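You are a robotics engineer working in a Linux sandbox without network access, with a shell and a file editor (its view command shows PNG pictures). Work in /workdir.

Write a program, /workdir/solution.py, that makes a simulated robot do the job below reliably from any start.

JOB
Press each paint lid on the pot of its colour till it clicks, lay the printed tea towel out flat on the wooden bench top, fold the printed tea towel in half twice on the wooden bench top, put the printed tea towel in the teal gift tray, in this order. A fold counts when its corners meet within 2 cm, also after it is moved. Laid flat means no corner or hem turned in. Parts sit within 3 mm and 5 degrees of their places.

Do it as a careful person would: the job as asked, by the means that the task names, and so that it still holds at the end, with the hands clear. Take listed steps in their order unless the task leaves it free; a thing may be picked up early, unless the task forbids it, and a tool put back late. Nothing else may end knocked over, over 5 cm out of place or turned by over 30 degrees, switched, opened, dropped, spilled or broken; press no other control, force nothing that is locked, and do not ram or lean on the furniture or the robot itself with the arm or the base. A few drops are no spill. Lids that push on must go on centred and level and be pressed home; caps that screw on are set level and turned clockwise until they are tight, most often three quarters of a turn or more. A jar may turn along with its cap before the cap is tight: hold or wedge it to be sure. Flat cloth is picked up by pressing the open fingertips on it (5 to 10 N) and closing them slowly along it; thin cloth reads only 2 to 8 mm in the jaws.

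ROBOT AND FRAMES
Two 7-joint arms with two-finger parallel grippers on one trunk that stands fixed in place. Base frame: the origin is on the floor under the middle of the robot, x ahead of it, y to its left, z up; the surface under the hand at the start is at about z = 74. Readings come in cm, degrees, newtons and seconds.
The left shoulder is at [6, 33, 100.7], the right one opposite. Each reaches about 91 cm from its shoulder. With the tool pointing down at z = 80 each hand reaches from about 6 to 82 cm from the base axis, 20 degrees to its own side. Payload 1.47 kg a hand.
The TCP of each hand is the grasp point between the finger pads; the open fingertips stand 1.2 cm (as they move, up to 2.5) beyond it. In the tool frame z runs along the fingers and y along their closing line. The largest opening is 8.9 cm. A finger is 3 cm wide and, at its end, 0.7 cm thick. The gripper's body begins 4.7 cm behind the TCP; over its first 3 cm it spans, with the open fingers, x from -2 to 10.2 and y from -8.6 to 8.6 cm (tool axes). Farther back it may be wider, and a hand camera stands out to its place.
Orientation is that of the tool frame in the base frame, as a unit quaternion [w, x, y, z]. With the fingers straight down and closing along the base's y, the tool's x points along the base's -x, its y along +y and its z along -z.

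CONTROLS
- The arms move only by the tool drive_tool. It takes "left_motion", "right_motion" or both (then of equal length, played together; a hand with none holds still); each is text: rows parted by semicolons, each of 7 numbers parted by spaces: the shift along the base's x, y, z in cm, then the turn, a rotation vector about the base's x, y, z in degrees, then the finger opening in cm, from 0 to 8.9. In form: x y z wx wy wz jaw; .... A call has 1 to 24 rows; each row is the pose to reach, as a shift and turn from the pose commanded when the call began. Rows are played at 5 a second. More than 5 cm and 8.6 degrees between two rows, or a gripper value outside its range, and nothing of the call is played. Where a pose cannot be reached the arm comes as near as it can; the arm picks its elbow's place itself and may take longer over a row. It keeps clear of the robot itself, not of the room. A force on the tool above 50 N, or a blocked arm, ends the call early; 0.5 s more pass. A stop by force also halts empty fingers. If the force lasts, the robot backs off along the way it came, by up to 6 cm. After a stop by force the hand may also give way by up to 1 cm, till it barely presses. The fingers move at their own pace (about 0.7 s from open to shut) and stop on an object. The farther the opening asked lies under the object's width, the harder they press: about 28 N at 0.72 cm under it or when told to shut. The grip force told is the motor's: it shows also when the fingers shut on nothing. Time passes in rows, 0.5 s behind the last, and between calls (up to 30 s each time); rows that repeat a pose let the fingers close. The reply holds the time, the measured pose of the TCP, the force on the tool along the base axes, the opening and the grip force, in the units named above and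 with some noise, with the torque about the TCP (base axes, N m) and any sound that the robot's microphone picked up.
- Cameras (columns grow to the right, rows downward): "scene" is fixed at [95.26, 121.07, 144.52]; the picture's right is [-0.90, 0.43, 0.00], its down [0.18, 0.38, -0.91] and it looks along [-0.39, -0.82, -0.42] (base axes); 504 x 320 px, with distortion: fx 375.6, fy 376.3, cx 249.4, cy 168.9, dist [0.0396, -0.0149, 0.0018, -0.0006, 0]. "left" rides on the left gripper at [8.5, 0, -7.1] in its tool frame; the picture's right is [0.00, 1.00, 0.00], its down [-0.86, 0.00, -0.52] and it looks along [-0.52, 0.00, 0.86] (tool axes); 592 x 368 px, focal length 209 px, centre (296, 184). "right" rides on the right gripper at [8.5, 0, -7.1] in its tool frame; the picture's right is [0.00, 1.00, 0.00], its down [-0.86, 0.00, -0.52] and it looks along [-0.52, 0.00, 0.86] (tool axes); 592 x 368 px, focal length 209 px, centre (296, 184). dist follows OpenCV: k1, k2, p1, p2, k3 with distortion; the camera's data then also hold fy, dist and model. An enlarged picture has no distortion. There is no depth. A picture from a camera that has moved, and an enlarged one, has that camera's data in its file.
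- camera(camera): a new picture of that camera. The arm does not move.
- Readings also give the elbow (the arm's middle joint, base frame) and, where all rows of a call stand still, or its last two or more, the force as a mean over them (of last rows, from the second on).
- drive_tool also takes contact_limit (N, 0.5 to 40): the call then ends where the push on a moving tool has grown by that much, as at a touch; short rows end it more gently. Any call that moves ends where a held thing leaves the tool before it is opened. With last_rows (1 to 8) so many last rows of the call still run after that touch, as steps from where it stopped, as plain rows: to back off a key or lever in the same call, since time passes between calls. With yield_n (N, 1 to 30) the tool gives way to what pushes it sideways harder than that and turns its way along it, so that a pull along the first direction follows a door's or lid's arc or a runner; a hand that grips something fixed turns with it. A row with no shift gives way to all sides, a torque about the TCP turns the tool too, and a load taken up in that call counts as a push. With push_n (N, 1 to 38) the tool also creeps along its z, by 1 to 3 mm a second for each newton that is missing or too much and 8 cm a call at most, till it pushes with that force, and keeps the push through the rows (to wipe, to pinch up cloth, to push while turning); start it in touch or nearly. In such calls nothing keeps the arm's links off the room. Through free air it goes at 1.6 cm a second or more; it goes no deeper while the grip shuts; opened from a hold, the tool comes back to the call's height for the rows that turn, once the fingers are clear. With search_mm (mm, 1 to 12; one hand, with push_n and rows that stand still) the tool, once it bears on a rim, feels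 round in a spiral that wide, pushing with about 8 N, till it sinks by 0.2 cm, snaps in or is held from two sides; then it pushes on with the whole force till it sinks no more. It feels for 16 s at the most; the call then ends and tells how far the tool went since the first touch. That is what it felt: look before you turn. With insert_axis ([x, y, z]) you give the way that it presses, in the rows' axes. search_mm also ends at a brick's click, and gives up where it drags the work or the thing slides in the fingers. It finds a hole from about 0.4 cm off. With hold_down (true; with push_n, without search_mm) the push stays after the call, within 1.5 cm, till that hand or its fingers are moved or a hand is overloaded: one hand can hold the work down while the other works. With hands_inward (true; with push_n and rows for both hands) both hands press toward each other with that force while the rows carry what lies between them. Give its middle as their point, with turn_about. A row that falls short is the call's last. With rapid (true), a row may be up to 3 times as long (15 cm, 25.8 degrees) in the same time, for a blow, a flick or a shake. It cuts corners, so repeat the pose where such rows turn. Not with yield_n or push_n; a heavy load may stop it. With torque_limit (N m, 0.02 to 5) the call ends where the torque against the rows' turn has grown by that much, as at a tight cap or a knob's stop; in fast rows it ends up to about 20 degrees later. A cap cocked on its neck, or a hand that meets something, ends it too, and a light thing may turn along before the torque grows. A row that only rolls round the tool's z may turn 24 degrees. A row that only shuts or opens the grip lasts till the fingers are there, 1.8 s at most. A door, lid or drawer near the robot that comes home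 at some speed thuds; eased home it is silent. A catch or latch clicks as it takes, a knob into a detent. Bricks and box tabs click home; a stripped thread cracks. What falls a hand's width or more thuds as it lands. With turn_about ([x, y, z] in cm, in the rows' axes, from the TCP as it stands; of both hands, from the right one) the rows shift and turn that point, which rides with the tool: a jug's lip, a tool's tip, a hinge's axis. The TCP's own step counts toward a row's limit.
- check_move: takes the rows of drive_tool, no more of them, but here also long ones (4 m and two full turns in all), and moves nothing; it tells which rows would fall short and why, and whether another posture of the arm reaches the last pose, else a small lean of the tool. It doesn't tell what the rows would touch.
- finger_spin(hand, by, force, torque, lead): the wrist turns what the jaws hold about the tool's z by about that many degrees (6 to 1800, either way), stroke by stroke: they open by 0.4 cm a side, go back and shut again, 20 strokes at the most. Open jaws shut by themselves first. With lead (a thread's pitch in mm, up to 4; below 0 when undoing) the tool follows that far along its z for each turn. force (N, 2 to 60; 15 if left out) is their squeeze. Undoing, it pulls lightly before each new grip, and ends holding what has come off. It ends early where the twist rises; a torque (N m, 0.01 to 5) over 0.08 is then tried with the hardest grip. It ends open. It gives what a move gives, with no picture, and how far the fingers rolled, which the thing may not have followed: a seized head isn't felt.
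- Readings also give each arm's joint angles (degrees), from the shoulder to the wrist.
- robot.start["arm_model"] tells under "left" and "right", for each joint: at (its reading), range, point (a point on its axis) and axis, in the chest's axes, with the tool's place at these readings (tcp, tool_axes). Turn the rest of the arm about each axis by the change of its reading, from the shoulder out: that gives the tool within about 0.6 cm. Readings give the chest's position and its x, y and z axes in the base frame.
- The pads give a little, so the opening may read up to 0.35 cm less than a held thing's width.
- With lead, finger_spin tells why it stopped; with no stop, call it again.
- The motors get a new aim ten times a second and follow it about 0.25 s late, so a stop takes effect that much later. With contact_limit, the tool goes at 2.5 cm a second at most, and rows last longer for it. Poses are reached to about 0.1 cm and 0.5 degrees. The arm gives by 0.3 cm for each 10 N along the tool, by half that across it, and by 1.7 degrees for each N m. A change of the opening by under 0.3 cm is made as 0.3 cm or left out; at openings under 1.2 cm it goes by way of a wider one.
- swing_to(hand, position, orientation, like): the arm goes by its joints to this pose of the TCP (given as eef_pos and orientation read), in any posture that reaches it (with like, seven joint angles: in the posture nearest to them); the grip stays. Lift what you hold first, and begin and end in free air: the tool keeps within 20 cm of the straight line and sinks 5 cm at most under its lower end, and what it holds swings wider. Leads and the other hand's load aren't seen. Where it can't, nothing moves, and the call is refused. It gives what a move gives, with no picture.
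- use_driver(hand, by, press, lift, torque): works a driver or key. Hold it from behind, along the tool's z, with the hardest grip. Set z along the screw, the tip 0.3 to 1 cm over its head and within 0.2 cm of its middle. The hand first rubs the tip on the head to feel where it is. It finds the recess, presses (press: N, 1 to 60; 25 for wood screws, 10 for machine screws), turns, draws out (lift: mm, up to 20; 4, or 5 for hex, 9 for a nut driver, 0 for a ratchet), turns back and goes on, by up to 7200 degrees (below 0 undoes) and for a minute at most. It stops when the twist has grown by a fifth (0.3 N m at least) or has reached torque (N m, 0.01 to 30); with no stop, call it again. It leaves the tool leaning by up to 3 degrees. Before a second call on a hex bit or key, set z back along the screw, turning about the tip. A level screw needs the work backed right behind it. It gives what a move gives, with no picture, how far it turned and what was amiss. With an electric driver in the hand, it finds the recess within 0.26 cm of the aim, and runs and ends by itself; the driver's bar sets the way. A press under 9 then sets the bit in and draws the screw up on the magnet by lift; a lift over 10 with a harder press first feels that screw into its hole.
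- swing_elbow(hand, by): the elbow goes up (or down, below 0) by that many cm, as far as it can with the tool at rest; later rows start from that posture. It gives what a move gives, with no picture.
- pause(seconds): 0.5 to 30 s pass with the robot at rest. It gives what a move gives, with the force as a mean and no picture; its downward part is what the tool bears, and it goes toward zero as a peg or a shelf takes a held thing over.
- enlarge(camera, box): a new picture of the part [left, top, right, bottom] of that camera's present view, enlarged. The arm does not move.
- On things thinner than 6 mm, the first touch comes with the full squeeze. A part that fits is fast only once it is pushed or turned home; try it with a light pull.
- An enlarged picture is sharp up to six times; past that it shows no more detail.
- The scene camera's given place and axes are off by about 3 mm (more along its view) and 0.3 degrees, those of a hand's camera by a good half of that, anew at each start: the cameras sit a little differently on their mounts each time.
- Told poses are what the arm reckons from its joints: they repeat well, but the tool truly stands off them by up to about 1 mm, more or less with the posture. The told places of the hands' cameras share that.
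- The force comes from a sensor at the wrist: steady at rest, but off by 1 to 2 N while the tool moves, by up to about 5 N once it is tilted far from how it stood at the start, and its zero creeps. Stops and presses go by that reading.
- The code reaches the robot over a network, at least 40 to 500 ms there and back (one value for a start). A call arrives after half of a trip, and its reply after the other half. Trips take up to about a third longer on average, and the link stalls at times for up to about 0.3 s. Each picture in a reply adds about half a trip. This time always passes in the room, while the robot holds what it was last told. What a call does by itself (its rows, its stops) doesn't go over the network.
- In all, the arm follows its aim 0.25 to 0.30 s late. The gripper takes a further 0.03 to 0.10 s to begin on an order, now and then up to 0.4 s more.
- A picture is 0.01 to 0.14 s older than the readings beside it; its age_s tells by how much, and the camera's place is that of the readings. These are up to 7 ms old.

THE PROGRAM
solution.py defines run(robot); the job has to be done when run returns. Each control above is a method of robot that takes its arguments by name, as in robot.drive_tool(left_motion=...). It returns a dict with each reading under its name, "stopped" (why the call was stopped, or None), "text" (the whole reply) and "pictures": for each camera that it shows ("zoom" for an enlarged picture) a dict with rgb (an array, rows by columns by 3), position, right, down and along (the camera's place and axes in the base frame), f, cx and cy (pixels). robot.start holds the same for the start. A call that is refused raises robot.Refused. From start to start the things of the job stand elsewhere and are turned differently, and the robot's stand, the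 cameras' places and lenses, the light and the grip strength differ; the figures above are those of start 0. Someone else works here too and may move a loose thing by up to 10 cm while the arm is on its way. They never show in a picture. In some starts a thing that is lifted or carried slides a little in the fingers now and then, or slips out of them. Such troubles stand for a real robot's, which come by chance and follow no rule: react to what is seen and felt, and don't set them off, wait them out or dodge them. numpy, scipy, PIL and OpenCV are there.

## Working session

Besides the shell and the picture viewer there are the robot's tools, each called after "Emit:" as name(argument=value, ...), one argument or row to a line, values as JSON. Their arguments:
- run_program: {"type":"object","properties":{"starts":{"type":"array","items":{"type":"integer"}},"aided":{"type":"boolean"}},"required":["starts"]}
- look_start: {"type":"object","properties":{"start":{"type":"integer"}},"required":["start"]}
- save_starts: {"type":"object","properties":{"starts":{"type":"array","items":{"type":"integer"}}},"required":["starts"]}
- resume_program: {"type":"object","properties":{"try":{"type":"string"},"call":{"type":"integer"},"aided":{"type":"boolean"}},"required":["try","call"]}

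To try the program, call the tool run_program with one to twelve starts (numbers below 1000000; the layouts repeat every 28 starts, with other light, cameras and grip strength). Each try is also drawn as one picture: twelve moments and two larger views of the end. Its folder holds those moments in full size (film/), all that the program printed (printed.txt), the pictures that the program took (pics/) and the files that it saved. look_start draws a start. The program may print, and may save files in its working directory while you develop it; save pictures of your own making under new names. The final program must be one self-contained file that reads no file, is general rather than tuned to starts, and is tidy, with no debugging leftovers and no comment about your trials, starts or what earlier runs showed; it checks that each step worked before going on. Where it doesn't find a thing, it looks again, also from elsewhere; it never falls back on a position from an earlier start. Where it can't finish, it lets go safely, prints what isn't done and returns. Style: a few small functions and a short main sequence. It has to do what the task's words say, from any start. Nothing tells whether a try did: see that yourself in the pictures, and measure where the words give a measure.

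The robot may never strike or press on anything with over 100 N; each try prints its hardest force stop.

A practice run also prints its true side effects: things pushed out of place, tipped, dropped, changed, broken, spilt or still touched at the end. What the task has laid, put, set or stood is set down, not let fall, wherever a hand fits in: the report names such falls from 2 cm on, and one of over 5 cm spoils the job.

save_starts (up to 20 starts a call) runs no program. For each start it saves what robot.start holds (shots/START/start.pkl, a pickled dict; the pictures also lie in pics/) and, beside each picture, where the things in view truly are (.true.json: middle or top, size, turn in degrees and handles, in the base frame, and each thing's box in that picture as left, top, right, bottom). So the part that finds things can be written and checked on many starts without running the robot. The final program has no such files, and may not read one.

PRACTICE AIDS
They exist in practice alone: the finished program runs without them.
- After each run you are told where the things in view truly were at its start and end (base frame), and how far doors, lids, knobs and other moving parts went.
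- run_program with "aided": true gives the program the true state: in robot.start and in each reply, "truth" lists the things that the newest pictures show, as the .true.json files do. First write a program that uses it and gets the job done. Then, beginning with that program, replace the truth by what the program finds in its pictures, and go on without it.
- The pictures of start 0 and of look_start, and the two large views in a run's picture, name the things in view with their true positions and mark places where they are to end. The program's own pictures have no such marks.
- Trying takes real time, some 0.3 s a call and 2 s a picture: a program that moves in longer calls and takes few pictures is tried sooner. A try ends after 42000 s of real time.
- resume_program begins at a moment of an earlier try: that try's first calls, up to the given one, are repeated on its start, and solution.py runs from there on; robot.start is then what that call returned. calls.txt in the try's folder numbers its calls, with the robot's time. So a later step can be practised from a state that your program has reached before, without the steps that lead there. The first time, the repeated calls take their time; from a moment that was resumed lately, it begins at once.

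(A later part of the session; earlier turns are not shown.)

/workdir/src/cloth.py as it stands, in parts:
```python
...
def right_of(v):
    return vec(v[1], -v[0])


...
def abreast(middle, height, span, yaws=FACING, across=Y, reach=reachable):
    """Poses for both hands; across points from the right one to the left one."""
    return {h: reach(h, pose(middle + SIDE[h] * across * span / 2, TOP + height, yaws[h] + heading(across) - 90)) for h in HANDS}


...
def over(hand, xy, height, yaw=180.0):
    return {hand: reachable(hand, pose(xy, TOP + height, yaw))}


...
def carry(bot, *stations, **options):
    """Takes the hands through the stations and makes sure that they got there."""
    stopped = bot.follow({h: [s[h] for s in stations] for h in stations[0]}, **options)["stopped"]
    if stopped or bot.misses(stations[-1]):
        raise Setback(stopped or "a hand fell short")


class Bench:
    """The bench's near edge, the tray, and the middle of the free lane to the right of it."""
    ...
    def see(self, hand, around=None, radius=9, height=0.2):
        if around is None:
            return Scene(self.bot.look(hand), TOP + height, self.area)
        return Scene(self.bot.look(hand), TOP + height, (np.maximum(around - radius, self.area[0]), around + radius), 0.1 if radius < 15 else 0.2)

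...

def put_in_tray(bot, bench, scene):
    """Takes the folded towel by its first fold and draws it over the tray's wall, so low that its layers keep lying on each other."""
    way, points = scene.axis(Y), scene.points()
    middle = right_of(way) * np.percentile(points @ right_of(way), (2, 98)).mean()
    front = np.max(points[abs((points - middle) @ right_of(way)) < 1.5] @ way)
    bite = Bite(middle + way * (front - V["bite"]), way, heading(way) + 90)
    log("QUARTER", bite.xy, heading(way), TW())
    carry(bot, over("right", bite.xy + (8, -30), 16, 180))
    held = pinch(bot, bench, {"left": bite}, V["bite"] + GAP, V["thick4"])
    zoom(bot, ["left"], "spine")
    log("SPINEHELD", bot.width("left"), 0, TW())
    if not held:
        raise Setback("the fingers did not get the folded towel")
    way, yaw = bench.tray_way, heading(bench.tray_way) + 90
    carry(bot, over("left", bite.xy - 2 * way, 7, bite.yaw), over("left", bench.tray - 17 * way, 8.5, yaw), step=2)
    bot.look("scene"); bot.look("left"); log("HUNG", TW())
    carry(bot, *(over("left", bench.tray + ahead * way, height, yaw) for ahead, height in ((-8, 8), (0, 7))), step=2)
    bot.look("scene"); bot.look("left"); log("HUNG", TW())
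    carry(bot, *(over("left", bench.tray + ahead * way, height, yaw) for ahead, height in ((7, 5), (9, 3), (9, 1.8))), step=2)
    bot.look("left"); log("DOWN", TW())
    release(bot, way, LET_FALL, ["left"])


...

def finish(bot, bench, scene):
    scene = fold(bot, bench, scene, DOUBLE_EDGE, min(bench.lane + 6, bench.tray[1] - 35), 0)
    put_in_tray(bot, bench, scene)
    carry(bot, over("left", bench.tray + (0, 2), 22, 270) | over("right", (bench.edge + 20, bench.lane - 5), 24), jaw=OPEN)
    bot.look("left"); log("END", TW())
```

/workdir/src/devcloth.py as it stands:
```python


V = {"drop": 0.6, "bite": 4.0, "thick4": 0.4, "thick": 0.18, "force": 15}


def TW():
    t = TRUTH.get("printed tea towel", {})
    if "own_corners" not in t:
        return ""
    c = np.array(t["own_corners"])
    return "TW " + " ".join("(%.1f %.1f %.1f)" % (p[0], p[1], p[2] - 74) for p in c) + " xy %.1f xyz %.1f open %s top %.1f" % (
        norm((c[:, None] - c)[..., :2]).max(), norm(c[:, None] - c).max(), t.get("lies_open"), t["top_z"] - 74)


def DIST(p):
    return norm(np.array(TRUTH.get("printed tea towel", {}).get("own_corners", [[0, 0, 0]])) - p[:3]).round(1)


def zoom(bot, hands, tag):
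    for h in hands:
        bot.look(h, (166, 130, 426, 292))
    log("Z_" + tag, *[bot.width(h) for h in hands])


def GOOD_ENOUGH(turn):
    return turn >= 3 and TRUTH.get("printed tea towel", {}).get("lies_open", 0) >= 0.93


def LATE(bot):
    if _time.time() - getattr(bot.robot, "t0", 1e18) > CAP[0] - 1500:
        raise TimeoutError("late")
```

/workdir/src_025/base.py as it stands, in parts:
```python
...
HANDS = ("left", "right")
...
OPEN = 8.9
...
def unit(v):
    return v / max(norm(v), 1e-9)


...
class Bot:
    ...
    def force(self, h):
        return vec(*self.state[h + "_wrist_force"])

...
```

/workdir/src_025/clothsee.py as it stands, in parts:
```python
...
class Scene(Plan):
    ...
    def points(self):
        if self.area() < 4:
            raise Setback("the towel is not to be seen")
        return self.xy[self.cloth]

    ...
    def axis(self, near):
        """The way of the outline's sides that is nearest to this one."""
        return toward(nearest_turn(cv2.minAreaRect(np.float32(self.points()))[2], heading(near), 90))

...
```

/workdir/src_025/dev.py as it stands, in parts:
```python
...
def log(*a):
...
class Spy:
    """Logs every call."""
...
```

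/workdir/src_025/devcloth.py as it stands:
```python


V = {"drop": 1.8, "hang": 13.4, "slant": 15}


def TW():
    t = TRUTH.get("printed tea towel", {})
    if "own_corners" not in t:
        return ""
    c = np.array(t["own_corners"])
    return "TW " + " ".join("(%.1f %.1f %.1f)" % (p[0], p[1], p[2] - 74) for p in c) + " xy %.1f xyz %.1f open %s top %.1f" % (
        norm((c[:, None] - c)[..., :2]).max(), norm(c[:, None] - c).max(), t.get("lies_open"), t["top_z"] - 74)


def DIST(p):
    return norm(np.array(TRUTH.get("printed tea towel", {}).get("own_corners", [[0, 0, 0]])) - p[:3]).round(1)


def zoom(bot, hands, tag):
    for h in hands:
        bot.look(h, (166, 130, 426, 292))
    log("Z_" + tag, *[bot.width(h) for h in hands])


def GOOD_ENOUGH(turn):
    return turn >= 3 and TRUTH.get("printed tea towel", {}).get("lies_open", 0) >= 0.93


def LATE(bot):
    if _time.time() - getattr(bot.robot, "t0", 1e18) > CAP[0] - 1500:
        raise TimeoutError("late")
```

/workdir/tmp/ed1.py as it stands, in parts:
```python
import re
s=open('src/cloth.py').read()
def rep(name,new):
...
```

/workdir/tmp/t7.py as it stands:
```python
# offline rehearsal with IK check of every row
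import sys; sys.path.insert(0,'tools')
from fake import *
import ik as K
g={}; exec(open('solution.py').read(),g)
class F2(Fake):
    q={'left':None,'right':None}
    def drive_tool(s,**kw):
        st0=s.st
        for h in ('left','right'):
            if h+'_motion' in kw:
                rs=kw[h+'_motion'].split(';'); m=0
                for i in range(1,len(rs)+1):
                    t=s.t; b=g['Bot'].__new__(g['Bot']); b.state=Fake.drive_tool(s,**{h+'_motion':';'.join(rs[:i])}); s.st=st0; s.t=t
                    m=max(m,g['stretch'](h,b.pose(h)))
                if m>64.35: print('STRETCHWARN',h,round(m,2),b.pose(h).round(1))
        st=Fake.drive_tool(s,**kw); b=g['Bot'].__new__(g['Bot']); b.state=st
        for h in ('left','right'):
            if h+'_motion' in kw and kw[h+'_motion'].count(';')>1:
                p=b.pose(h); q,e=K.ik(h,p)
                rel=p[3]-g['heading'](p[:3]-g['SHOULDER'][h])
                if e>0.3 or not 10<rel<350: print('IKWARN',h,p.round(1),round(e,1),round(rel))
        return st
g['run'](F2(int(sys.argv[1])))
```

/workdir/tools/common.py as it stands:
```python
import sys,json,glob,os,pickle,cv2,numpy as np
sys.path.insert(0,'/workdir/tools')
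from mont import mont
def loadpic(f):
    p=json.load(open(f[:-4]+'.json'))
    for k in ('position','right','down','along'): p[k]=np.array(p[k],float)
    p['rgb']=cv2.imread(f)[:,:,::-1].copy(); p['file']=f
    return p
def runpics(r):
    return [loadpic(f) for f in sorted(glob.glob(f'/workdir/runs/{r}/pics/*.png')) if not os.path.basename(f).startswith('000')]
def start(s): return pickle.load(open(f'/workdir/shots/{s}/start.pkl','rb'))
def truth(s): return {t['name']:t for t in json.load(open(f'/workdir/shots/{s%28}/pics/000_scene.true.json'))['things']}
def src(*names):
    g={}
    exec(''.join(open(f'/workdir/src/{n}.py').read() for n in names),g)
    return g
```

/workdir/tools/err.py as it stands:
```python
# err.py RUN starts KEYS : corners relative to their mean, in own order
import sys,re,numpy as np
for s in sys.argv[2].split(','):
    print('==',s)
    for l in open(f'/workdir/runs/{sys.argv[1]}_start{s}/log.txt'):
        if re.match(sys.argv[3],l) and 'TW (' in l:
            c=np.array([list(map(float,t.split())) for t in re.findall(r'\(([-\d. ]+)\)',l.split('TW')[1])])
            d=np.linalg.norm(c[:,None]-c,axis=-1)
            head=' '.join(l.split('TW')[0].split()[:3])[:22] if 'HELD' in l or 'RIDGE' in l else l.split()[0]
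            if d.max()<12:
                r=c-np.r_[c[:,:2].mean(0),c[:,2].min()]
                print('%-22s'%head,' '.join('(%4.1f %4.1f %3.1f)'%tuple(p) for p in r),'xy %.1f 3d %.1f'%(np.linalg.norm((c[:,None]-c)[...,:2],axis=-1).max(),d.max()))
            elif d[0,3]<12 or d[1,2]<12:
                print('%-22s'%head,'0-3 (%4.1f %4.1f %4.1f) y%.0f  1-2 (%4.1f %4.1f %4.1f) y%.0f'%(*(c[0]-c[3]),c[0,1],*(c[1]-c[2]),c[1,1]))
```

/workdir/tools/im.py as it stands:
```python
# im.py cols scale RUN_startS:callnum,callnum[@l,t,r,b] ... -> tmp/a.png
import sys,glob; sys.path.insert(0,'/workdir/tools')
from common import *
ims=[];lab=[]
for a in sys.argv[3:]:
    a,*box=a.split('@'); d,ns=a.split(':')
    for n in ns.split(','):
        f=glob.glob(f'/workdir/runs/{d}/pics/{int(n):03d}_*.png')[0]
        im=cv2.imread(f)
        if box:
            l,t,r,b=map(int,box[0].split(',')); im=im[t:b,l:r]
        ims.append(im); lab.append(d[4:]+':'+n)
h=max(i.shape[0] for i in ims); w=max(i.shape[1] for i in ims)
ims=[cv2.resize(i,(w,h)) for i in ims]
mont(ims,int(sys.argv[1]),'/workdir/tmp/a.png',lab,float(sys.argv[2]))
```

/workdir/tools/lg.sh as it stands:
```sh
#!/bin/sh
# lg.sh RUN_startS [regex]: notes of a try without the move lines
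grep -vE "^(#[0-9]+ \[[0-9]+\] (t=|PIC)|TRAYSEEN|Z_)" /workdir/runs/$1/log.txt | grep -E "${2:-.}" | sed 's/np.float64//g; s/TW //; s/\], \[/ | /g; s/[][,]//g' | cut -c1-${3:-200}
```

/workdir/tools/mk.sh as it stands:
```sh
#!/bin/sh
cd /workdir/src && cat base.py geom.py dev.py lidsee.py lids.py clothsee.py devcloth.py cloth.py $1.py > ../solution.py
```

```bash
cd /workdir; tools/lg.sh 026_start111 . 210; python tools/err.py 026 111 "HELD|TAILS|DOWN|LAID|SPINEHELD|HUNG|END "
```

```text
PROBE 0.1 tilt_cm 0.11 z 0.08 F 0.0 -0.1 1.7 T -6.0 1.0 -1.0 centre_out 3.39
PROBE 0.1 tilt_cm 0.09 z 0.05 F -3.3 -0.5 6.6 T -22.0 6.0 -8.0 centre_out 3.16
PROBE 0 tilt_cm 0.0 z 0.19 F 0.1 0.0 0.2 T 0.0 2.0 0.0 centre_out 0.0
PROBE 0 tilt_cm -0.0 z -0.0 F -1.7 -0.2 3.7 T 0.0 0.0 0.0 centre_out -0.13
PROBE -0.1 tilt_cm -0.11 z 0.12 F 0.0 -0.5 0.0 T 8.0 0.0 -1.0 centre_out -inf
PROBE -0.1 tilt_cm -0.1 z 0.06 F -1.6 -0.5 3.5 T 12.0 7.0 2.0 centre_out -3.76
PROBE 0.4 tilt_cm 0.4 z 0.25 F -2.5 -0.8 6.5 T -17.0 4.0 -3.0 centre_out 2.33
PROBE 0.4 tilt_cm 0.38 z 0.11 F -4.2 -3.6 11.3 T -34.0 12.0 -5.0 centre_out 2.26
PROBE 0.28 tilt_cm 0.27 z 0.15 F -2.1 0.3 4.1 T -15.0 12.0 -2.0 centre_out 3.83
PROBE 0.28 tilt_cm 0.26 z 0.06 F -4.7 -1.4 10.9 T -28.0 19.0 -5.0 centre_out 2.27
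PROBE 0.18 tilt_cm 0.2 z 0.14 F -0.3 0.8 2.3 T 2.0 -2.0 0.0 centre_out -0.05
PROBE 0.18 tilt_cm 0.18 z 0.1 F -4.1 -0.2 9.3 T -5.0 9.0 -2.0 centre_out 0.49
PROBE 0.08 tilt_cm 0.1 z 0.17 F 0.1 0.6 2.0 T 8.0 0.0 0.0 centre_out -3.29
PROBE 0.08 tilt_cm 0.11 z 0.12 F -2.0 0.8 8.5 T 27.0 8.0 4.0 centre_out -2.96
PROBE -0.02 tilt_cm -0.0 z 0.21 F -0.9 -0.5 3.2 T 7.0 0.0 2.0 centre_out -2.55
PROBE -0.02 tilt_cm 0.03 z 0.13 F -2.1 1.2 8.3 T 21.0 2.0 4.0 centre_out -2.19
ENDS 2 3.2 61.2 7.03 37.9 5.83 (39.0 -29.4 0.2) (38.3 5.7 0.5) (38.0 5.6 0.3) (37.9 -29.1 0.1) xy 35.1 xyz 35.1 open 0.5 top 1.9
PRESS 7.4 7.4
BEHIND (0.0) (0.0)
HELD True 0.38 0.94 (38.9 -28.9 0.3) (37.6 -1.2 8.7) (38.4 -1.0 8.4) (38.0 -28.6 0.1) xy 27.9 xyz 29.1 open 0.42 top 9.9
HANG (26.5 -21.7 4.9) (25.8 -19.8 37.6) (25.5 -19.1 37.5) (24.1 -18.5 3.3) xy 4.0 xyz 34.4 open 0.06 top 39.1
TAILS 37.0 -8.27 35.8 2.38 37.15 -22.91 23.29 (38.4 -22.6 0.7) (51.9 -19.7 13.6) (51.6 -19.0 13.5) (36.4 -19.1 1.4) xy 15.5 xyz 19.7 open 0.3 top 15.1
DOWN 38.43 -3.07 39.36 -21.03 (37.7 -22.9 0.4) (39.4 -23.5 1.9) (39.1 -22.8 1.8) (35.8 -19.3 1.1) xy 5.5 xyz 5.6 open 0.25 top 4.6
LAID 35.25 2.26 37.6 -24.06 (37.7 -22.9 0.1) (37.8 -23.5 0.5) (38.2 -22.7 0.4) (35.7 -19.5 0.6) xy 4.5 xyz 4.5 open 0.26 top 4.3
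FOLDED 18.56 27.02 451.92 (37.7 -22.9 0.1) (37.8 -23.5 0.5) (38.2 -22.7 0.4) (35.7 -19.5 0.6) xy 4.5 xyz 4.5 open 0.26 top 4.3
QUARTER 43.72 -0.95 94.3 (37.7 -22.9 0.1) (37.8 -23.5 0.5) (38.2 -22.7 0.4) (35.7 -19.5 0.6) xy 4.5 xyz 4.5 open 0.26 top 4.3
PRESS 3.5
SPINEHELD 0.32 0 (37.6 -23.5 0.1) (37.6 -23.9 0.5) (38.1 -23.2 0.3) (35.6 -20.0 0.6) xy 4.4 xyz 4.4 open 0.24 top 6.0
HUNG (35.3 -9.3 0.1) (35.2 -9.6 0.5) (35.8 -9.0 0.3) (33.6 -5.6 0.6) xy 4.3 xyz 4.3 open 0.21 top 10.9
HUNG (35.2 6.3 0.3) (34.4 7.2 0.4) (35.1 7.7 0.2) (33.4 10.0 2.3) xy 4.1 xyz 4.6 open 0.23 top 9.9
DOWN (35.7 12.9 1.1) (35.2 14.2 1.0) (35.5 14.4 0.6) (33.9 17.8 0.7) xy 5.2 xyz 5.2 open 0.25 top 5.3
END (35.7 12.9 1.1) (35.2 14.2 1.0) (35.5 14.4 0.6) (33.9 17.8 0.7) xy 5.2 xyz 5.2 open 0.27 top 3.7
== 111
HELD True 0.38         0-3 ( 0.9 -0.3  0.2) y-29  1-2 (-0.8 -0.2  0.3) y-1
TAILS                  0-3 ( 2.0 -3.5 -0.7) y-23  1-2 ( 0.3 -0.7  0.1) y-20
DOWN                   (-0.3 -0.8 0.0) ( 1.4 -1.4 1.5) ( 1.1 -0.7 1.4) (-2.2  2.8 0.7) xy 5.5 3d 5.6
LAID                   ( 0.4 -0.8 0.0) ( 0.4 -1.4 0.4) ( 0.9 -0.6 0.3) (-1.6  2.6 0.5) xy 4.5 3d 4.5
SPINEHELD 0.32 0       ( 0.4 -0.9 0.0) ( 0.4 -1.2 0.4) ( 0.9 -0.6 0.2) (-1.6  2.6 0.5) xy 4.4 3d 4.4
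HUNG                   ( 0.3 -0.9 0.0) ( 0.2 -1.2 0.4) ( 0.8 -0.6 0.2) (-1.4  2.8 0.5) xy 4.3 3d 4.3
HUNG                   ( 0.7 -1.5 0.1) (-0.1 -0.6 0.2) ( 0.6 -0.1 0.0) (-1.1  2.2 2.1) xy 4.1 3d 4.6
DOWN                   ( 0.6 -1.9 0.5) ( 0.1 -0.6 0.4) ( 0.4 -0.4 0.0) (-1.2  3.0 0.1) xy 5.2 3d 5.2
END                    ( 0.6 -1.9 0.5) ( 0.1 -0.6 0.4) ( 0.4 -0.4 0.0) (-1.2  3.0 0.1) xy 5.2 3d 5.2
```

```bash
cd /workdir; grep -n "PIC" runs/026_start111/log.txt | cut -c1-60; ls runs/026_start111/pics/*.png | xargs -n1 basename | tr '\n' ' '; ls runs/026_start111/film
```

```text
2:#2 [4] PIC 0 left [[38.9, -29.3, 74.2], [38.3, 5.7, 74.6],
4:#3 [9] PIC 1 right [[38.9, -29.3, 74.2], [38.3, 5.7, 74.6]
49:#32 [327] PIC 2 left [[39.0, -29.4, 74.2], [38.3, 5.7, 74
50:#33 [329] PIC 3 right [[39.0, -29.4, 74.2], [38.3, 5.7, 7
59:#40 [529] PIC 4 left [[38.9, -28.9, 74.3], [37.6, -1.2, 8
60:#41 [535] PIC 5 right [[38.9, -28.9, 74.3], [37.6, -1.2, 
62:#42 [539] PIC 6 left [166, 130, 426, 292] [[38.9, -28.9, 
63:#43 [542] PIC 7 right [166, 130, 426, 292] [[38.9, -28.9,
67:#45 [629] PIC 8 scene [[26.5, -21.7, 78.9], [25.8, -19.8,
70:#47 [707] PIC 9 left [[38.4, -22.6, 74.7], [51.9, -19.7, 
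71:#48 [710] PIC 10 right [[38.4, -22.6, 74.7], [51.9, -19.7
75:#51 [768] PIC 11 left [166, 130, 426, 292] [[37.7, -22.9,
76:#52 [771] PIC 12 right [166, 130, 426, 292] [[37.7, -22.9
81:#55 [796] PIC 13 left [[37.7, -22.9, 74.1], [37.8, -23.5,
82:#56 [797] PIC 14 right [[37.7, -22.9, 74.1], [37.8, -23.5
83:#57 [799] PIC 15 left [166, 130, 426, 292] [[37.7, -22.9,
84:#58 [801] PIC 16 right [166, 130, 426, 292] [[37.7, -22.9
88:#60 [811] PIC 17 left [[37.7, -22.9, 74.1], [37.8, -23.5,
90:#61 [814] PIC 18 right [[37.7, -22.9, 74.1], [37.8, -23.5
100:#68 [915] PIC 19 left [166, 130, 426, 292] [[37.6, -23.5
104:#70 [955] PIC 20 scene [[35.3, -9.3, 74.1], [35.2, -9.6,
105:#71 [957] PIC 21 left [[35.3, -9.3, 74.1], [35.2, -9.6, 
108:#73 [998] PIC 22 scene [[35.2, 6.3, 74.3], [34.4, 7.2, 7
109:#74 [1000] PIC 23 left [[35.2, 6.3, 74.3], [34.4, 7.2, 7
112:#76 [1031] PIC 24 left [[35.7, 12.9, 75.1], [35.2, 14.2,
116:#79 [1053] PIC 25 left [[35.7, 12.9, 75.1], [35.2, 14.2,
112_right.png 114_left.png 115_right.png 148_left.png 149_right.png 156_left.png 157_right.png 158_zoom.png 159_zoom.png 162_scene.png 164_left.png 165_right.png 168_zoom.png 169_zoom.png 173_left.png 174_right.png 175_zoom.png 176_zoom.png 178_left.png 179_right.png 187_zoom.png 189_scene.png 190_left.png 192_scene.png 193_left.png 195_left.png 198_left.png 00_0s.png
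01_18s.png
02_38s.png
03_59s.png
04_80s.png
05_100s.png
06_124s.png
07_150s.png
08_181s.png
09_214s.png
10_243s.png
11_261s.png
```

```bash
cd /workdir && python tools/im.py 4 0.8 026_start111:158,159 026_start111:162@200,60,440,212 026_start111:164,165,179,187 026_start111:189@160,90,400,242 026_start111:190,193,195,198
```

```text
(no output)
```

View /workdir/tmp/a.png

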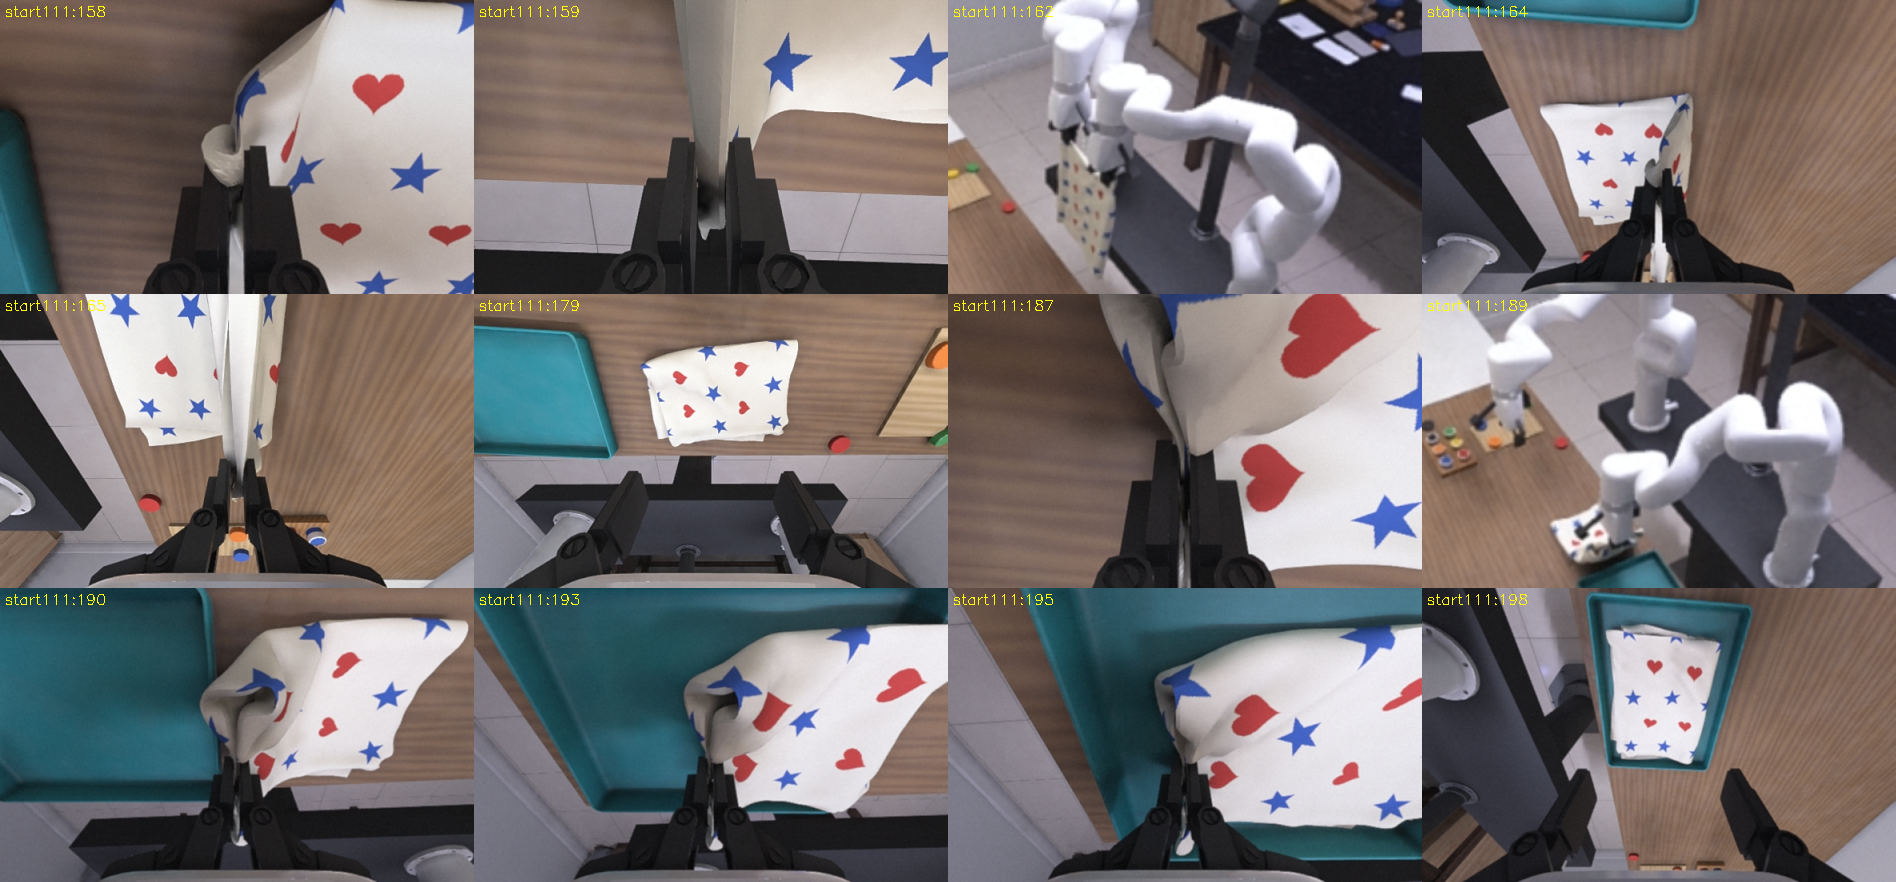

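```bash
cd /workdir
python - <<'E'
s=open('src/cloth.py').read()
s=s.replace('''def put_in_tray(''','''def press_crease(bot, scene):
    """Sets the first fold with the fingertips, so that it cannot roll."""
    ends = scene.ends(-scene.axis(Y))
    across = unit(ends["right"] - ends["left"])
    middle = (ends["right"] + ends["left"]) / 2 - right_of(across) * 0.6
    for aside in (-4, 4):
        for heights, step in (((4.5, 2), 4), ((0.3, 0, -0.05), 0.8), ((4.5,), 3)):
            carry(bot, *(abreast(middle + across * aside, z, 21.5, dict.fromkeys(HANDS, 180), across, level_reach) for z in heights), jaw=3, step=step)
            log("CREASE", *[bot.force(h)[2] for h in HANDS])


def put_in_tray(''')
s=s.replace('''def finish(bot, bench, scene):
''','''def finish(bot, bench, scene):
    if V["press"]:
        press_crease(bot, scene)
        carry(bot, bench.post | over("right", scene.points().mean(0), 22), jaw=OPEN)
        scene = bench.see("right")
        log("CREASED", TW())
''')
open('src/cloth.py','w').write(s)
E
sed -i 's/^V = .*/V = {"drop": 0.6, "bite": 4.0, "thick4": 0.4, "thick": 0.18, "force": 15, "press": 1}/' src/devcloth.py
cat > src/e19.py <<'E'


def run(robot):
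    try:
        bot = Bot(Spy(robot))
        bench = Bench(bot)
        finish(bot, bench, bench.see("right", height=0.3))
    except Exception:
        log(_tb.format_exc())
E
tools/mk.sh dry; for k in 1 7 13 18 23 27; do echo == $k; python tmp/t7.py $k | grep -E "WARN|DONE|Error|Setback|File" | tail -6; done; python tmp/t7.py 27 | grep -B3 CREASE | grep -v elbows | cut -c1-220 | head -12
```

```text
== 1
DONE
== 7
DONE
== 13
DONE
== 18
DONE
== 23
DONE
== 27
DONE
FOLDED [34.8, 23.8] 839.52 TW (80.6 41.1 0.1) (73.2 41.6 0.1) (76.7 36.9 0.8) (79.0 40.8 1.2) xy 7.4 xyz 7.4 open 0.21 top 6.3
#115 [14] t=248.8  l n=14 [61.6, -5.75, 78.5, 180.0, 0.0, 0.0] F[0.0, 0.0, 0.0] w0.40 j7=49 | r n=14 [61.6, -27.25, 78.5, 180.0, 0.0, 0.0] F[0.0, 0.0, 0.0] w0.40 j7=20 |   
CREASE 0.0 0.0
#116 [15] t=250.6  l n=5 [61.6, -5.75, 76.45, 180.0, 0.0, 0.0] F[0.0, 0.0, 0.0] w0.40 j7=49 | r n=5 [61.6, -27.25, 76.45, 180.0, 0.0, 0.0] F[0.0, 0.0, 0.0] w0.40 j7=20 |   
CREASE 0.0 0.0
#117 [15] t=251.8  l n=2 [61.6, -5.75, 81.0, 180.0, 0.0, 0.0] F[0.0, 0.0, 0.0] w0.40 j7=49 | r n=2 [61.6, -27.25, 81.0, 180.0, 0.0, 0.0] F[0.0, 0.0, 0.0] w0.40 j7=20 |   
CREASE 0.0 0.0
#118 [15] t=253.2  l n=3 [61.6, 2.25, 78.5, 180.0, 0.0, 0.0] F[0.0, 0.0, 0.0] w0.40 j7=49 | r n=3 [61.6, -19.25, 78.5, 180.0, 0.0, 0.0] F[0.0, 0.0, 0.0] w0.40 j7=20 |   
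CREASE 0.0 0.0
#119 [15] t=255.0  l n=5 [61.6, 2.25, 76.45, 180.0, 0.0, 0.0] F[0.0, 0.0, 0.0] w0.40 j7=49 | r n=5 [61.6, -19.25, 76.45, 180.0, 0.0, 0.0] F[0.0, 0.0, 0.0] w0.40 j7=20 |   
CREASE 0.0 0.0
#120 [15] t=256.2  l n=2 [61.6, 2.25, 81.0, 180.0, 0.0, 0.0] F[0.0, 0.0, 0.0] w0.40 j7=49 | r n=2 [61.6, -19.25, 81.0, 180.0, 0.0, 0.0] F[0.0, 0.0, 0.0] w0.40 j7=20 |   
```

```bash
cd /workdir && tools/mk.sh e19
```

```text
(no output)
```

Emit:
resume_program(
  try="022_start111",
  call=89,
  aided=true,
)

```text
start 111: the program ran to its end; ended at 242 s after 60 calls; force stops 0; side effects: none; picture: runs/027_start111/film.png
truly, at the start (base frame, cm): red paint lid middle [34.8, -36.2, 74.6], turned -83.0 degrees; yellow paint lid middle [43.3, -57.4, 75.2], turned -153.0 degrees; green paint lid middle [36.7, -56.8, 75.1], turned 102.0 degrees; blue paint lid middle [52.8, -54.6, 75.5], turned 87.0 degrees; orange paint lid middle [52.1, -45.6, 75.5], turned 80.0 degrees; black paint lid middle [66.6, -63.4, 74.6], turned 56.0 degrees; printed tea towel middle [75.0, 35.4, 76.0], its own corners [[80.6, 41.1, 74.1], [73.2, 41.6, 74.1], [76.7, 36.9, 74.8], [79.0, 40.8, 75.2]], 21% lying open; wooden bench top top [72.3, -12.8, 74.0], turned 90.0 degrees; towel tray top [45.1, 26.6, 74.4], turned -93.0 degrees; teal gift tray middle [45.1, 26.6, 75.7], turned -93.0 degrees; lid board middle [46.3, -49.8, 74.4], turned -90.0 degrees
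truly, at the end (base frame, cm): red paint lid middle [34.8, -36.2, 74.6], turned -83.0 degrees; yellow paint lid middle [43.3, -57.4, 75.2], turned -153.0 degrees; green paint lid middle [36.7, -56.8, 75.1], turned 102.0 degrees; blue paint lid middle [52.8, -54.6, 75.5], turned 87.0 degrees; orange paint lid middle [52.1, -45.6, 75.5], turned 80.0 degrees; black paint lid middle [66.6, -63.4, 74.6], turned 56.0 degrees; printed tea towel middle [45.0, 26.3, 74.9], its own corners [[36.9, 13.4, 74.7], [36.8, 13.8, 74.9], [37.1, 14.5, 75.0], [35.9, 16.6, 74.7]], 25% lying open; wooden bench top top [72.3, -12.8, 74.0], turned 90.0 degrees; towel tray top [45.1, 26.6, 74.4], turned -93.0 degrees; teal gift tray middle [45.1, 26.6, 75.7], turned -93.0 degrees; lid board middle [46.3, -49.8, 74.4], turned -90.0 degrees; paint set middle [65.3, -48.8, 76.1], turned -90.0 degrees
```

```bash
cd /workdir; tools/lg.sh 027_start111 "CREASE|HELD|HANG|Err|Set|QUAR|FOLDED" 170; python tools/err.py 027 111 "CREASED|HELD|TAILS|DOWN|LAID|SPINEHELD|HUNG|END "; ls runs/027_start111/pics/*.png | xargs -n1 basename | tr '\n' ' '
```

```text
CREASE 0.4 -0.1
CREASE 4.5 5.0
CREASE 0.0 -0.3
CREASE 0.0 -0.1
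CREASE 4.8 3.1
CREASE 0.0 -0.4
CREASED (38.9 -29.4 0.2) (38.3 5.8 0.5) (38.1 5.6 0.3) (37.8 -29.0 0.1) xy 35.2 xyz 35.2 open 0.5 top 1.9
HELD True 0.45 0.88 (38.7 -29.0 0.3) (37.9 -1.2 8.1) (38.3 -1.0 8.3) (37.9 -28.8 0.1) xy 28.0 xyz 29.1 open 0.42 top 9.7
HANG (25.7 -19.5 4.4) (25.8 -19.6 37.0) (25.8 -19.2 37.2) (24.6 -19.3 4.0) xy 1.2 xyz 33.2 open 0.06 top 38.6
FOLDED 26.66 18.38 446.88 (36.2 -20.5 0.1) (36.5 -21.4 0.8) (36.8 -20.8 1.1) (35.3 -18.9 0.7) xy 2.8 xyz 2.8 open 0.26 top 2.6
QUARTER 45.39 -0.18 87.19 (36.2 -20.5 0.1) (36.5 -21.4 0.8) (36.8 -20.8 1.1) (35.3 -18.9 0.7) xy 2.8 xyz 2.8 open 0.26 top 2.6
SPINEHELD 0.32 0 (36.5 -20.3 0.1) (36.8 -21.0 0.8) (37.1 -20.4 1.0) (35.6 -18.6 0.5) xy 2.7 xyz 2.7 open 0.24 top 5.5
== 111
CREASED                0-3 ( 1.1 -0.4  0.1) y-29  1-2 ( 0.2  0.2  0.2) y6
HELD True 0.45         0-3 ( 0.8 -0.2  0.2) y-29  1-2 (-0.4 -0.2 -0.2) y-1
TAILS                  0-3 ( 1.0 -1.6 -0.3) y-20  1-2 ( 0.1 -0.5 -0.2) y-20
DOWN                   (-0.7 -0.0 0.0) ( 1.1 -0.9 0.5) ( 1.1 -0.5 0.7) (-1.6  1.6 0.3) xy 3.7 3d 3.7
LAID                   ( 0.0 -0.1 0.0) ( 0.3 -1.0 0.7) ( 0.6 -0.4 1.0) (-0.9  1.5 0.6) xy 2.8 3d 2.8
SPINEHELD 0.32 0       ( 0.0 -0.2 0.0) ( 0.3 -0.9 0.7) ( 0.6 -0.3 0.9) (-0.9  1.5 0.4) xy 2.7 3d 2.7
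HUNG                   ( 0.1 -0.2 0.0) ( 0.4 -0.9 0.7) ( 0.6 -0.2 0.9) (-1.1  1.5 0.4) xy 2.8 3d 2.8
HUNG                   ( 0.0 -0.8 0.0) ( 0.3 -0.3 0.2) ( 0.5 -0.1 0.4) (-0.8  1.1 1.9) xy 2.1 3d 2.8
DOWN                   ( 0.2 -1.2 0.0) ( 0.1 -0.8 0.2) ( 0.4 -0.1 0.3) (-0.8  2.0 0.0) xy 3.4 3d 3.4
END                    ( 0.2 -1.2 0.0) ( 0.1 -0.8 0.2) ( 0.4 -0.1 0.3) (-0.8  2.0 0.0) xy 3.4 3d 3.4
113_right.png 115_left.png 116_right.png 125_right.png 128_left.png 129_right.png 137_left.png 138_right.png 139_zoom.png 140_zoom.png 142_scene.png 144_left.png 145_right.png 148_zoom.png 149_zoom.png 153_left.png 154_right.png 155_zoom.png 156_zoom.png 158_left.png 159_right.png 167_zoom.png 169_scene.png 170_left.png 172_scene.png 173_left.png 175_left.png 178_left.png 
```

```bash
cd /workdir
grep -n "def fold" -A34 src_021/cloth.py | sed -n 1,48p; grep -h -oE "^[A-Z_]+[a-z0-9]* " runs/021_start57/log.txt | sort | uniq -c | tr '\n' ' '; python tools/err.py 021 57,60,76,81,30,43,63,74,32,35,39,41 "FOLD|LAID|HALF|COMBED" | cut -c1-130 | grep -v xy
```

```text
350:def fold_along(bot, bench, scene):
351-    """Draws the towel closer by its near corners and turns them over onto the far ones. Returns where the corners lie."""
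352-    middle, across = vec(max(bench.edge + 28, 55), np.clip(-16, bench.lane, bench.tray[1] - 34)), Y
353-    take_edge(bot, bench, scene, INSET)
354-    carry(bot, *(abreast(middle - X * back, height, SPAN) for back, height in ((36.2, 21), (22, 19.5), (8.4, 7))), step=3)
355-    corners, across = bench.corners_below({h: middle + SIDE[h] * Y * SHORT / 2 for h in HANDS}, 1, across)
356-    log("TAILS", middle, *corners.values(), TW())
357-    if abs(norm(corners["left"] - corners["right"]) - SHORT) > 3:
358-        raise Setback("the lower half is out of shape")
359-    middle = (corners["left"] + corners["right"]) / 2
360-    lay_edge(bot, middle, 2 * LAYER + V["drop"], SPAN, FACING, across, lambda h, p: reachable(h, p - vec(0, 0, 0, 0, V["lean"], 0), 61.5))
361-    carry(bot, abreast(middle - right_of(across) * HEM, 10, SPAN, FACING, across), jaw=OPEN)
362-    after, _ = bench.corners_below(corners, 1, across)
363-    zoom(bot, HANDS, "laid")
364-    log("LAID", *after.values(), TW())
365-    return {h: (corners[h] + after[h]) / 2 for h in HANDS}
366-
367-
368-def take_ridge(bot, bench, corners):
369-    """Pinches both layers on the line that halves the towel: at the fold first, which raises a ridge, then at the open edge."""
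370-    across = unit(corners["left"] - corners["right"])
371-    way, middle = right_of(across), (corners["left"] + corners["right"]) / 2
372-    above = in_file(middle - way * LONG / 4, 10, way)
373-    carry(bot, above, jaw=OPEN)
374-    spine = bench.see("right", middle - way * 20, 22, 0.3).middle_of(-way) + way * 1.8
375-    log("SPINE", spine, (middle - spine) @ across, TW())
376-    spine += across * (np.clip(0.75 * (middle - spine) @ across, -1.5, 1.5) + V["offset"])
377-    if not pinch(bot, bench, {"right": Bite(spine, 0 * way, heading(way) + 180)}, PLEAT, 0, LAYER, 8):
378-        raise Setback("the fingers did not get the fold")
379-    carry(bot, {"right": pose(spine, TOP + V["ridge"], heading(way) + 180, above["right"][4:])})
380-    for inset, offset in ((2.2, V["offset"]), (2.2, V["offset"] + 0.6), (3.2, V["offset"])):
381-        bite = bench.see("left", middle - way * 4, 22, 0.3).middle_of(way) - way * inset + across * offset
382-        log("OPENEDGE", bite, (bite - middle) @ across, bot.width("right"), TW())
383-        if (bite - spine) @ way < 17:
384-            break
--
409:def fold_across(bot, bench, corners):
410-    """Lifts the towel by its middle line, so that the halves hang together, and lays it down on the bench."""
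411-    middle, way = take_ridge(bot, bench, corners)
412-    start, rim = middle - 5 * way, vec(bench.edge, min(bench.lane + 6, bench.tray[1] - 33))
413-    carry(bot, in_file(start, HANG + 2.5, way), step=2.5)
414-    bot.look("scene"); log("UP", TW())
415-    carry(bot, *(abreast(start + (rim + 3 * X - start) * k * k, HANG + 2.5, RIDGE, IN_FILE, toward(90 * k + heading(way) * (1 - k))) for k in np.linspace(0.2, 1, 5)), step=3.5)
416-    draw_over(bot, rim, Y, -1, 0, HANG + 4)
417-
418-
419-def put_in_tray(bot, bench, scene):
420-    across = scene.axis(Y)
      1 BENCH        2 DOWN        1 EARS        1 END        1 ENDS        1 FETCHED        1 FOLDED        1 HANG        1 HELD        2 HUNG        1 LAID        1 NOTE        1 OPENEDGE        8 PRESS        1 QUARTER        1 RIDGE        1 SPINE        1 SPINEHELD        1 TAILS        1 TAUT        1 TIP        4 TRAYSEEN        1 UP        1 VARIANT        2 VIEW_flat        2 Z_corner        1 Z_edge        1 Z_laid        1 Z_ridge        1 Z_spine  == 57
LAID                   0-3 ( 0.4  0.6 -0.2) y-28  1-2 (-1.8  0.8  1.4) y7
== 60
LAID                   0-3 ( 1.2 -0.2  1.3) y-32  1-2 (-0.8  0.5  1.8) y3
== 76
LAID                   0-3 ( 0.6  0.0  1.6) y-26  1-2 (-1.6 -0.1  1.4) y9
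== 81
LAID                   0-3 ( 1.2 -0.4  0.3) y-18  1-2 (-0.6  0.3  1.8) y17
== 30
LAID                   0-3 ( 2.4 -0.4  0.0) y-36  1-2 ( 0.7  0.6  1.6) y-1
== 43
LAID                   0-3 ( 1.3 -0.2 -0.1) y-16  1-2 ( 0.8 -0.5  1.9) y18
== 63
== 74
== 32Traceback (most recent call last):
  File "/workdir/tools/err.py", line 5, in <module>
    for l in open(f'/workdir/runs/{sys.argv[1]}_start{s}/log.txt'):
             ~~~~^^^^^^^^^^^^^^^^^^^^^^^^^^^^^^^^^^^^^^^^^^^^^^^^^
FileNotFoundError: [Errno 2] No such file or directory: '/workdir/runs/021_start32/log.txt'
```

```bash
cd /workdir && grep -n "^def fold" -A40 src_013/cloth.py | sed -n 1,75p; ls -d runs/013*|tr '\n' ' '; grep -h -oE "^[A-Z_]+[a-z0-9]* " runs/013_start24/log.txt | uniq | tr '\n' ' '
```

```text
340:def fold(bot, bench, scene, edge, place):
341-    """Draws the towel by the edge till the opposite one is at that place, and turns the edge over onto it."""
342-    across, way = edge.across, right_of(edge.across)
343-    span = take_edge(bot, bench, scene, edge)
344-    tails = {h: place + SIDE[h] * across * (span + sum(edge.insets.values())) / 2 for h in HANDS}
345-    high = edge.length / 2 - BITE
346-
347-    def goal():
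348-        return np.mean([tails[h] - SIDE[h] * across * edge.insets[h] for h in HANDS], 0)
349-
350-    arc = (edge.length / 2 + 0.6 * high, high), (edge.length / 2 - 2, high - 1.5), (HEM + 6, 7)
351-    carry(bot, *(abreast(goal() - way * back, height, span, edge.yaws, across) for back, height in arc), step=3)
352-    seen = bench.corners_below(tails, way, across, edge.layers)
353-    log("TAILS", edge.layers, *tails.values(), *seen.values(), span, TW())
354-    if abs(norm(seen["left"] - seen["right"]) - norm(tails["left"] - tails["right"])) > 4:
355-        raise Setback("the lower half is out of shape")
356-    tails, across = seen, unit(seen["left"] - seen["right"])
357-    lay_edge(bot, goal(), 2 * LAYER * edge.layers, span, edge.yaws, across, right_of(across))
358-    carry(bot, abreast(goal() - way * HEM, 10, span, edge.yaws, across), jaw=OPEN)
359-    after = bench.corners_below(tails, way, across, 2 * edge.layers)
360-    log("LAID", edge.layers, *after.values(), TW())
361-    scene = bench.overview()
362-    log("VIEW_fold", edge.layers, cv2.minAreaRect(np.float32(scene.points())), TW())
363-    return scene
364-
365-
366-def put_in_tray(bot, bench, scene):
367-    span = take_edge(bot, bench, scene, RIGHT_EDGE)
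368-    left, right = (bot.pose(h)[:2] for h in HANDS)
369-    width, angle = SHORT / 2, heading(left - right)
370-    lift = (left + right) / 2 + toward(angle + 90) * 7
371-
372-    def in_tray(ahead):
373-        return bench.tray + right_of(bench.tray_way) * (ahead - 0.6) + bench.tray_way * 0.5
374-
375-    turn = heading(bench.tray_way) - angle
376-    carry(bot, abreast(lift, width - 2, span, IN_FILE, toward(angle)),
377-          *(abreast(lift + (in_tray(-width / 2) - lift) * k, width + 4, span, IN_FILE, toward(angle + turn * min(1, 1.5 * k))) for k in np.linspace(0, 1, 10)), step=4)
378-    log("TRAYAGAIN", bench.find_tray(bot.look("left"), bot.look("right")), TW())
379-    bot.look("scene")
380-    carry(bot, *(abreast(in_tray(ahead), height, span, IN_FILE, bench.tray_way) for ahead, height in ((-width / 2, width + 3), (1 - width / 2, width - 2), (width / 2 - 6, 5))), step=2.5)
--
398:def fold_across(bot, bench, scene):
399-    middle = scene.points().mean(0)
400-    return fold(bot, bench, scene, LEFT_EDGE, vec(middle[0], max(middle[1] - SHORT / 2, min(-17, bench.tray[1] - 20 - SHORT / 2))))
401-
402-
403-def pack_towel(bot, bench):
404-    scene = flatten(bot, bench)
405-    scene = fold(bot, bench, scene, NEAR_EDGE, vec(max(bench.edge + 4, 32) + LONG / 2, bench.lane))
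406-    scene = fold_across(bot, bench, scene)
407-    put_in_tray(bot, bench, scene)
runs/013_start1 runs/013_start13 runs/013_start18 runs/013_start2 runs/013_start20 runs/013_start24 runs/013_start25 runs/013_start27 runs/013_start32 runs/013_start4 runs/013_start53 runs/013_start7 VARIANT  TRAYSEEN  BENCH  TRAYSEEN  VIEW_flat  PRESS  FETCHED  PRESS  TIP  PRESS  Z_corner  EARS  PRESS  Z_corner  NOTE  TAUT  HANG  TRAYSEEN  VIEW_flat  ENDS  PRESS  Z_up1  HELD  HANG  TRAYSEEN  VIEW_flat  ENDS  PRESS  Z_up1  HELD  TAILS  LAID  TRAYSEEN  VIEW_fold  ENDS  PRESS  Z_open  Z_up2  HELD  TAILS  LAID  TRAYSEEN  VIEW_fold  ENDS  PRESS  Z_open  Z_up4  HELD  ENDS  PRESS  Z_open  Z_up4  HELD  ENDS  PRESS  Z_open  Z_up4  HELD  TRAYSEEN  TRAYAGAIN  VIEW_tray  
```

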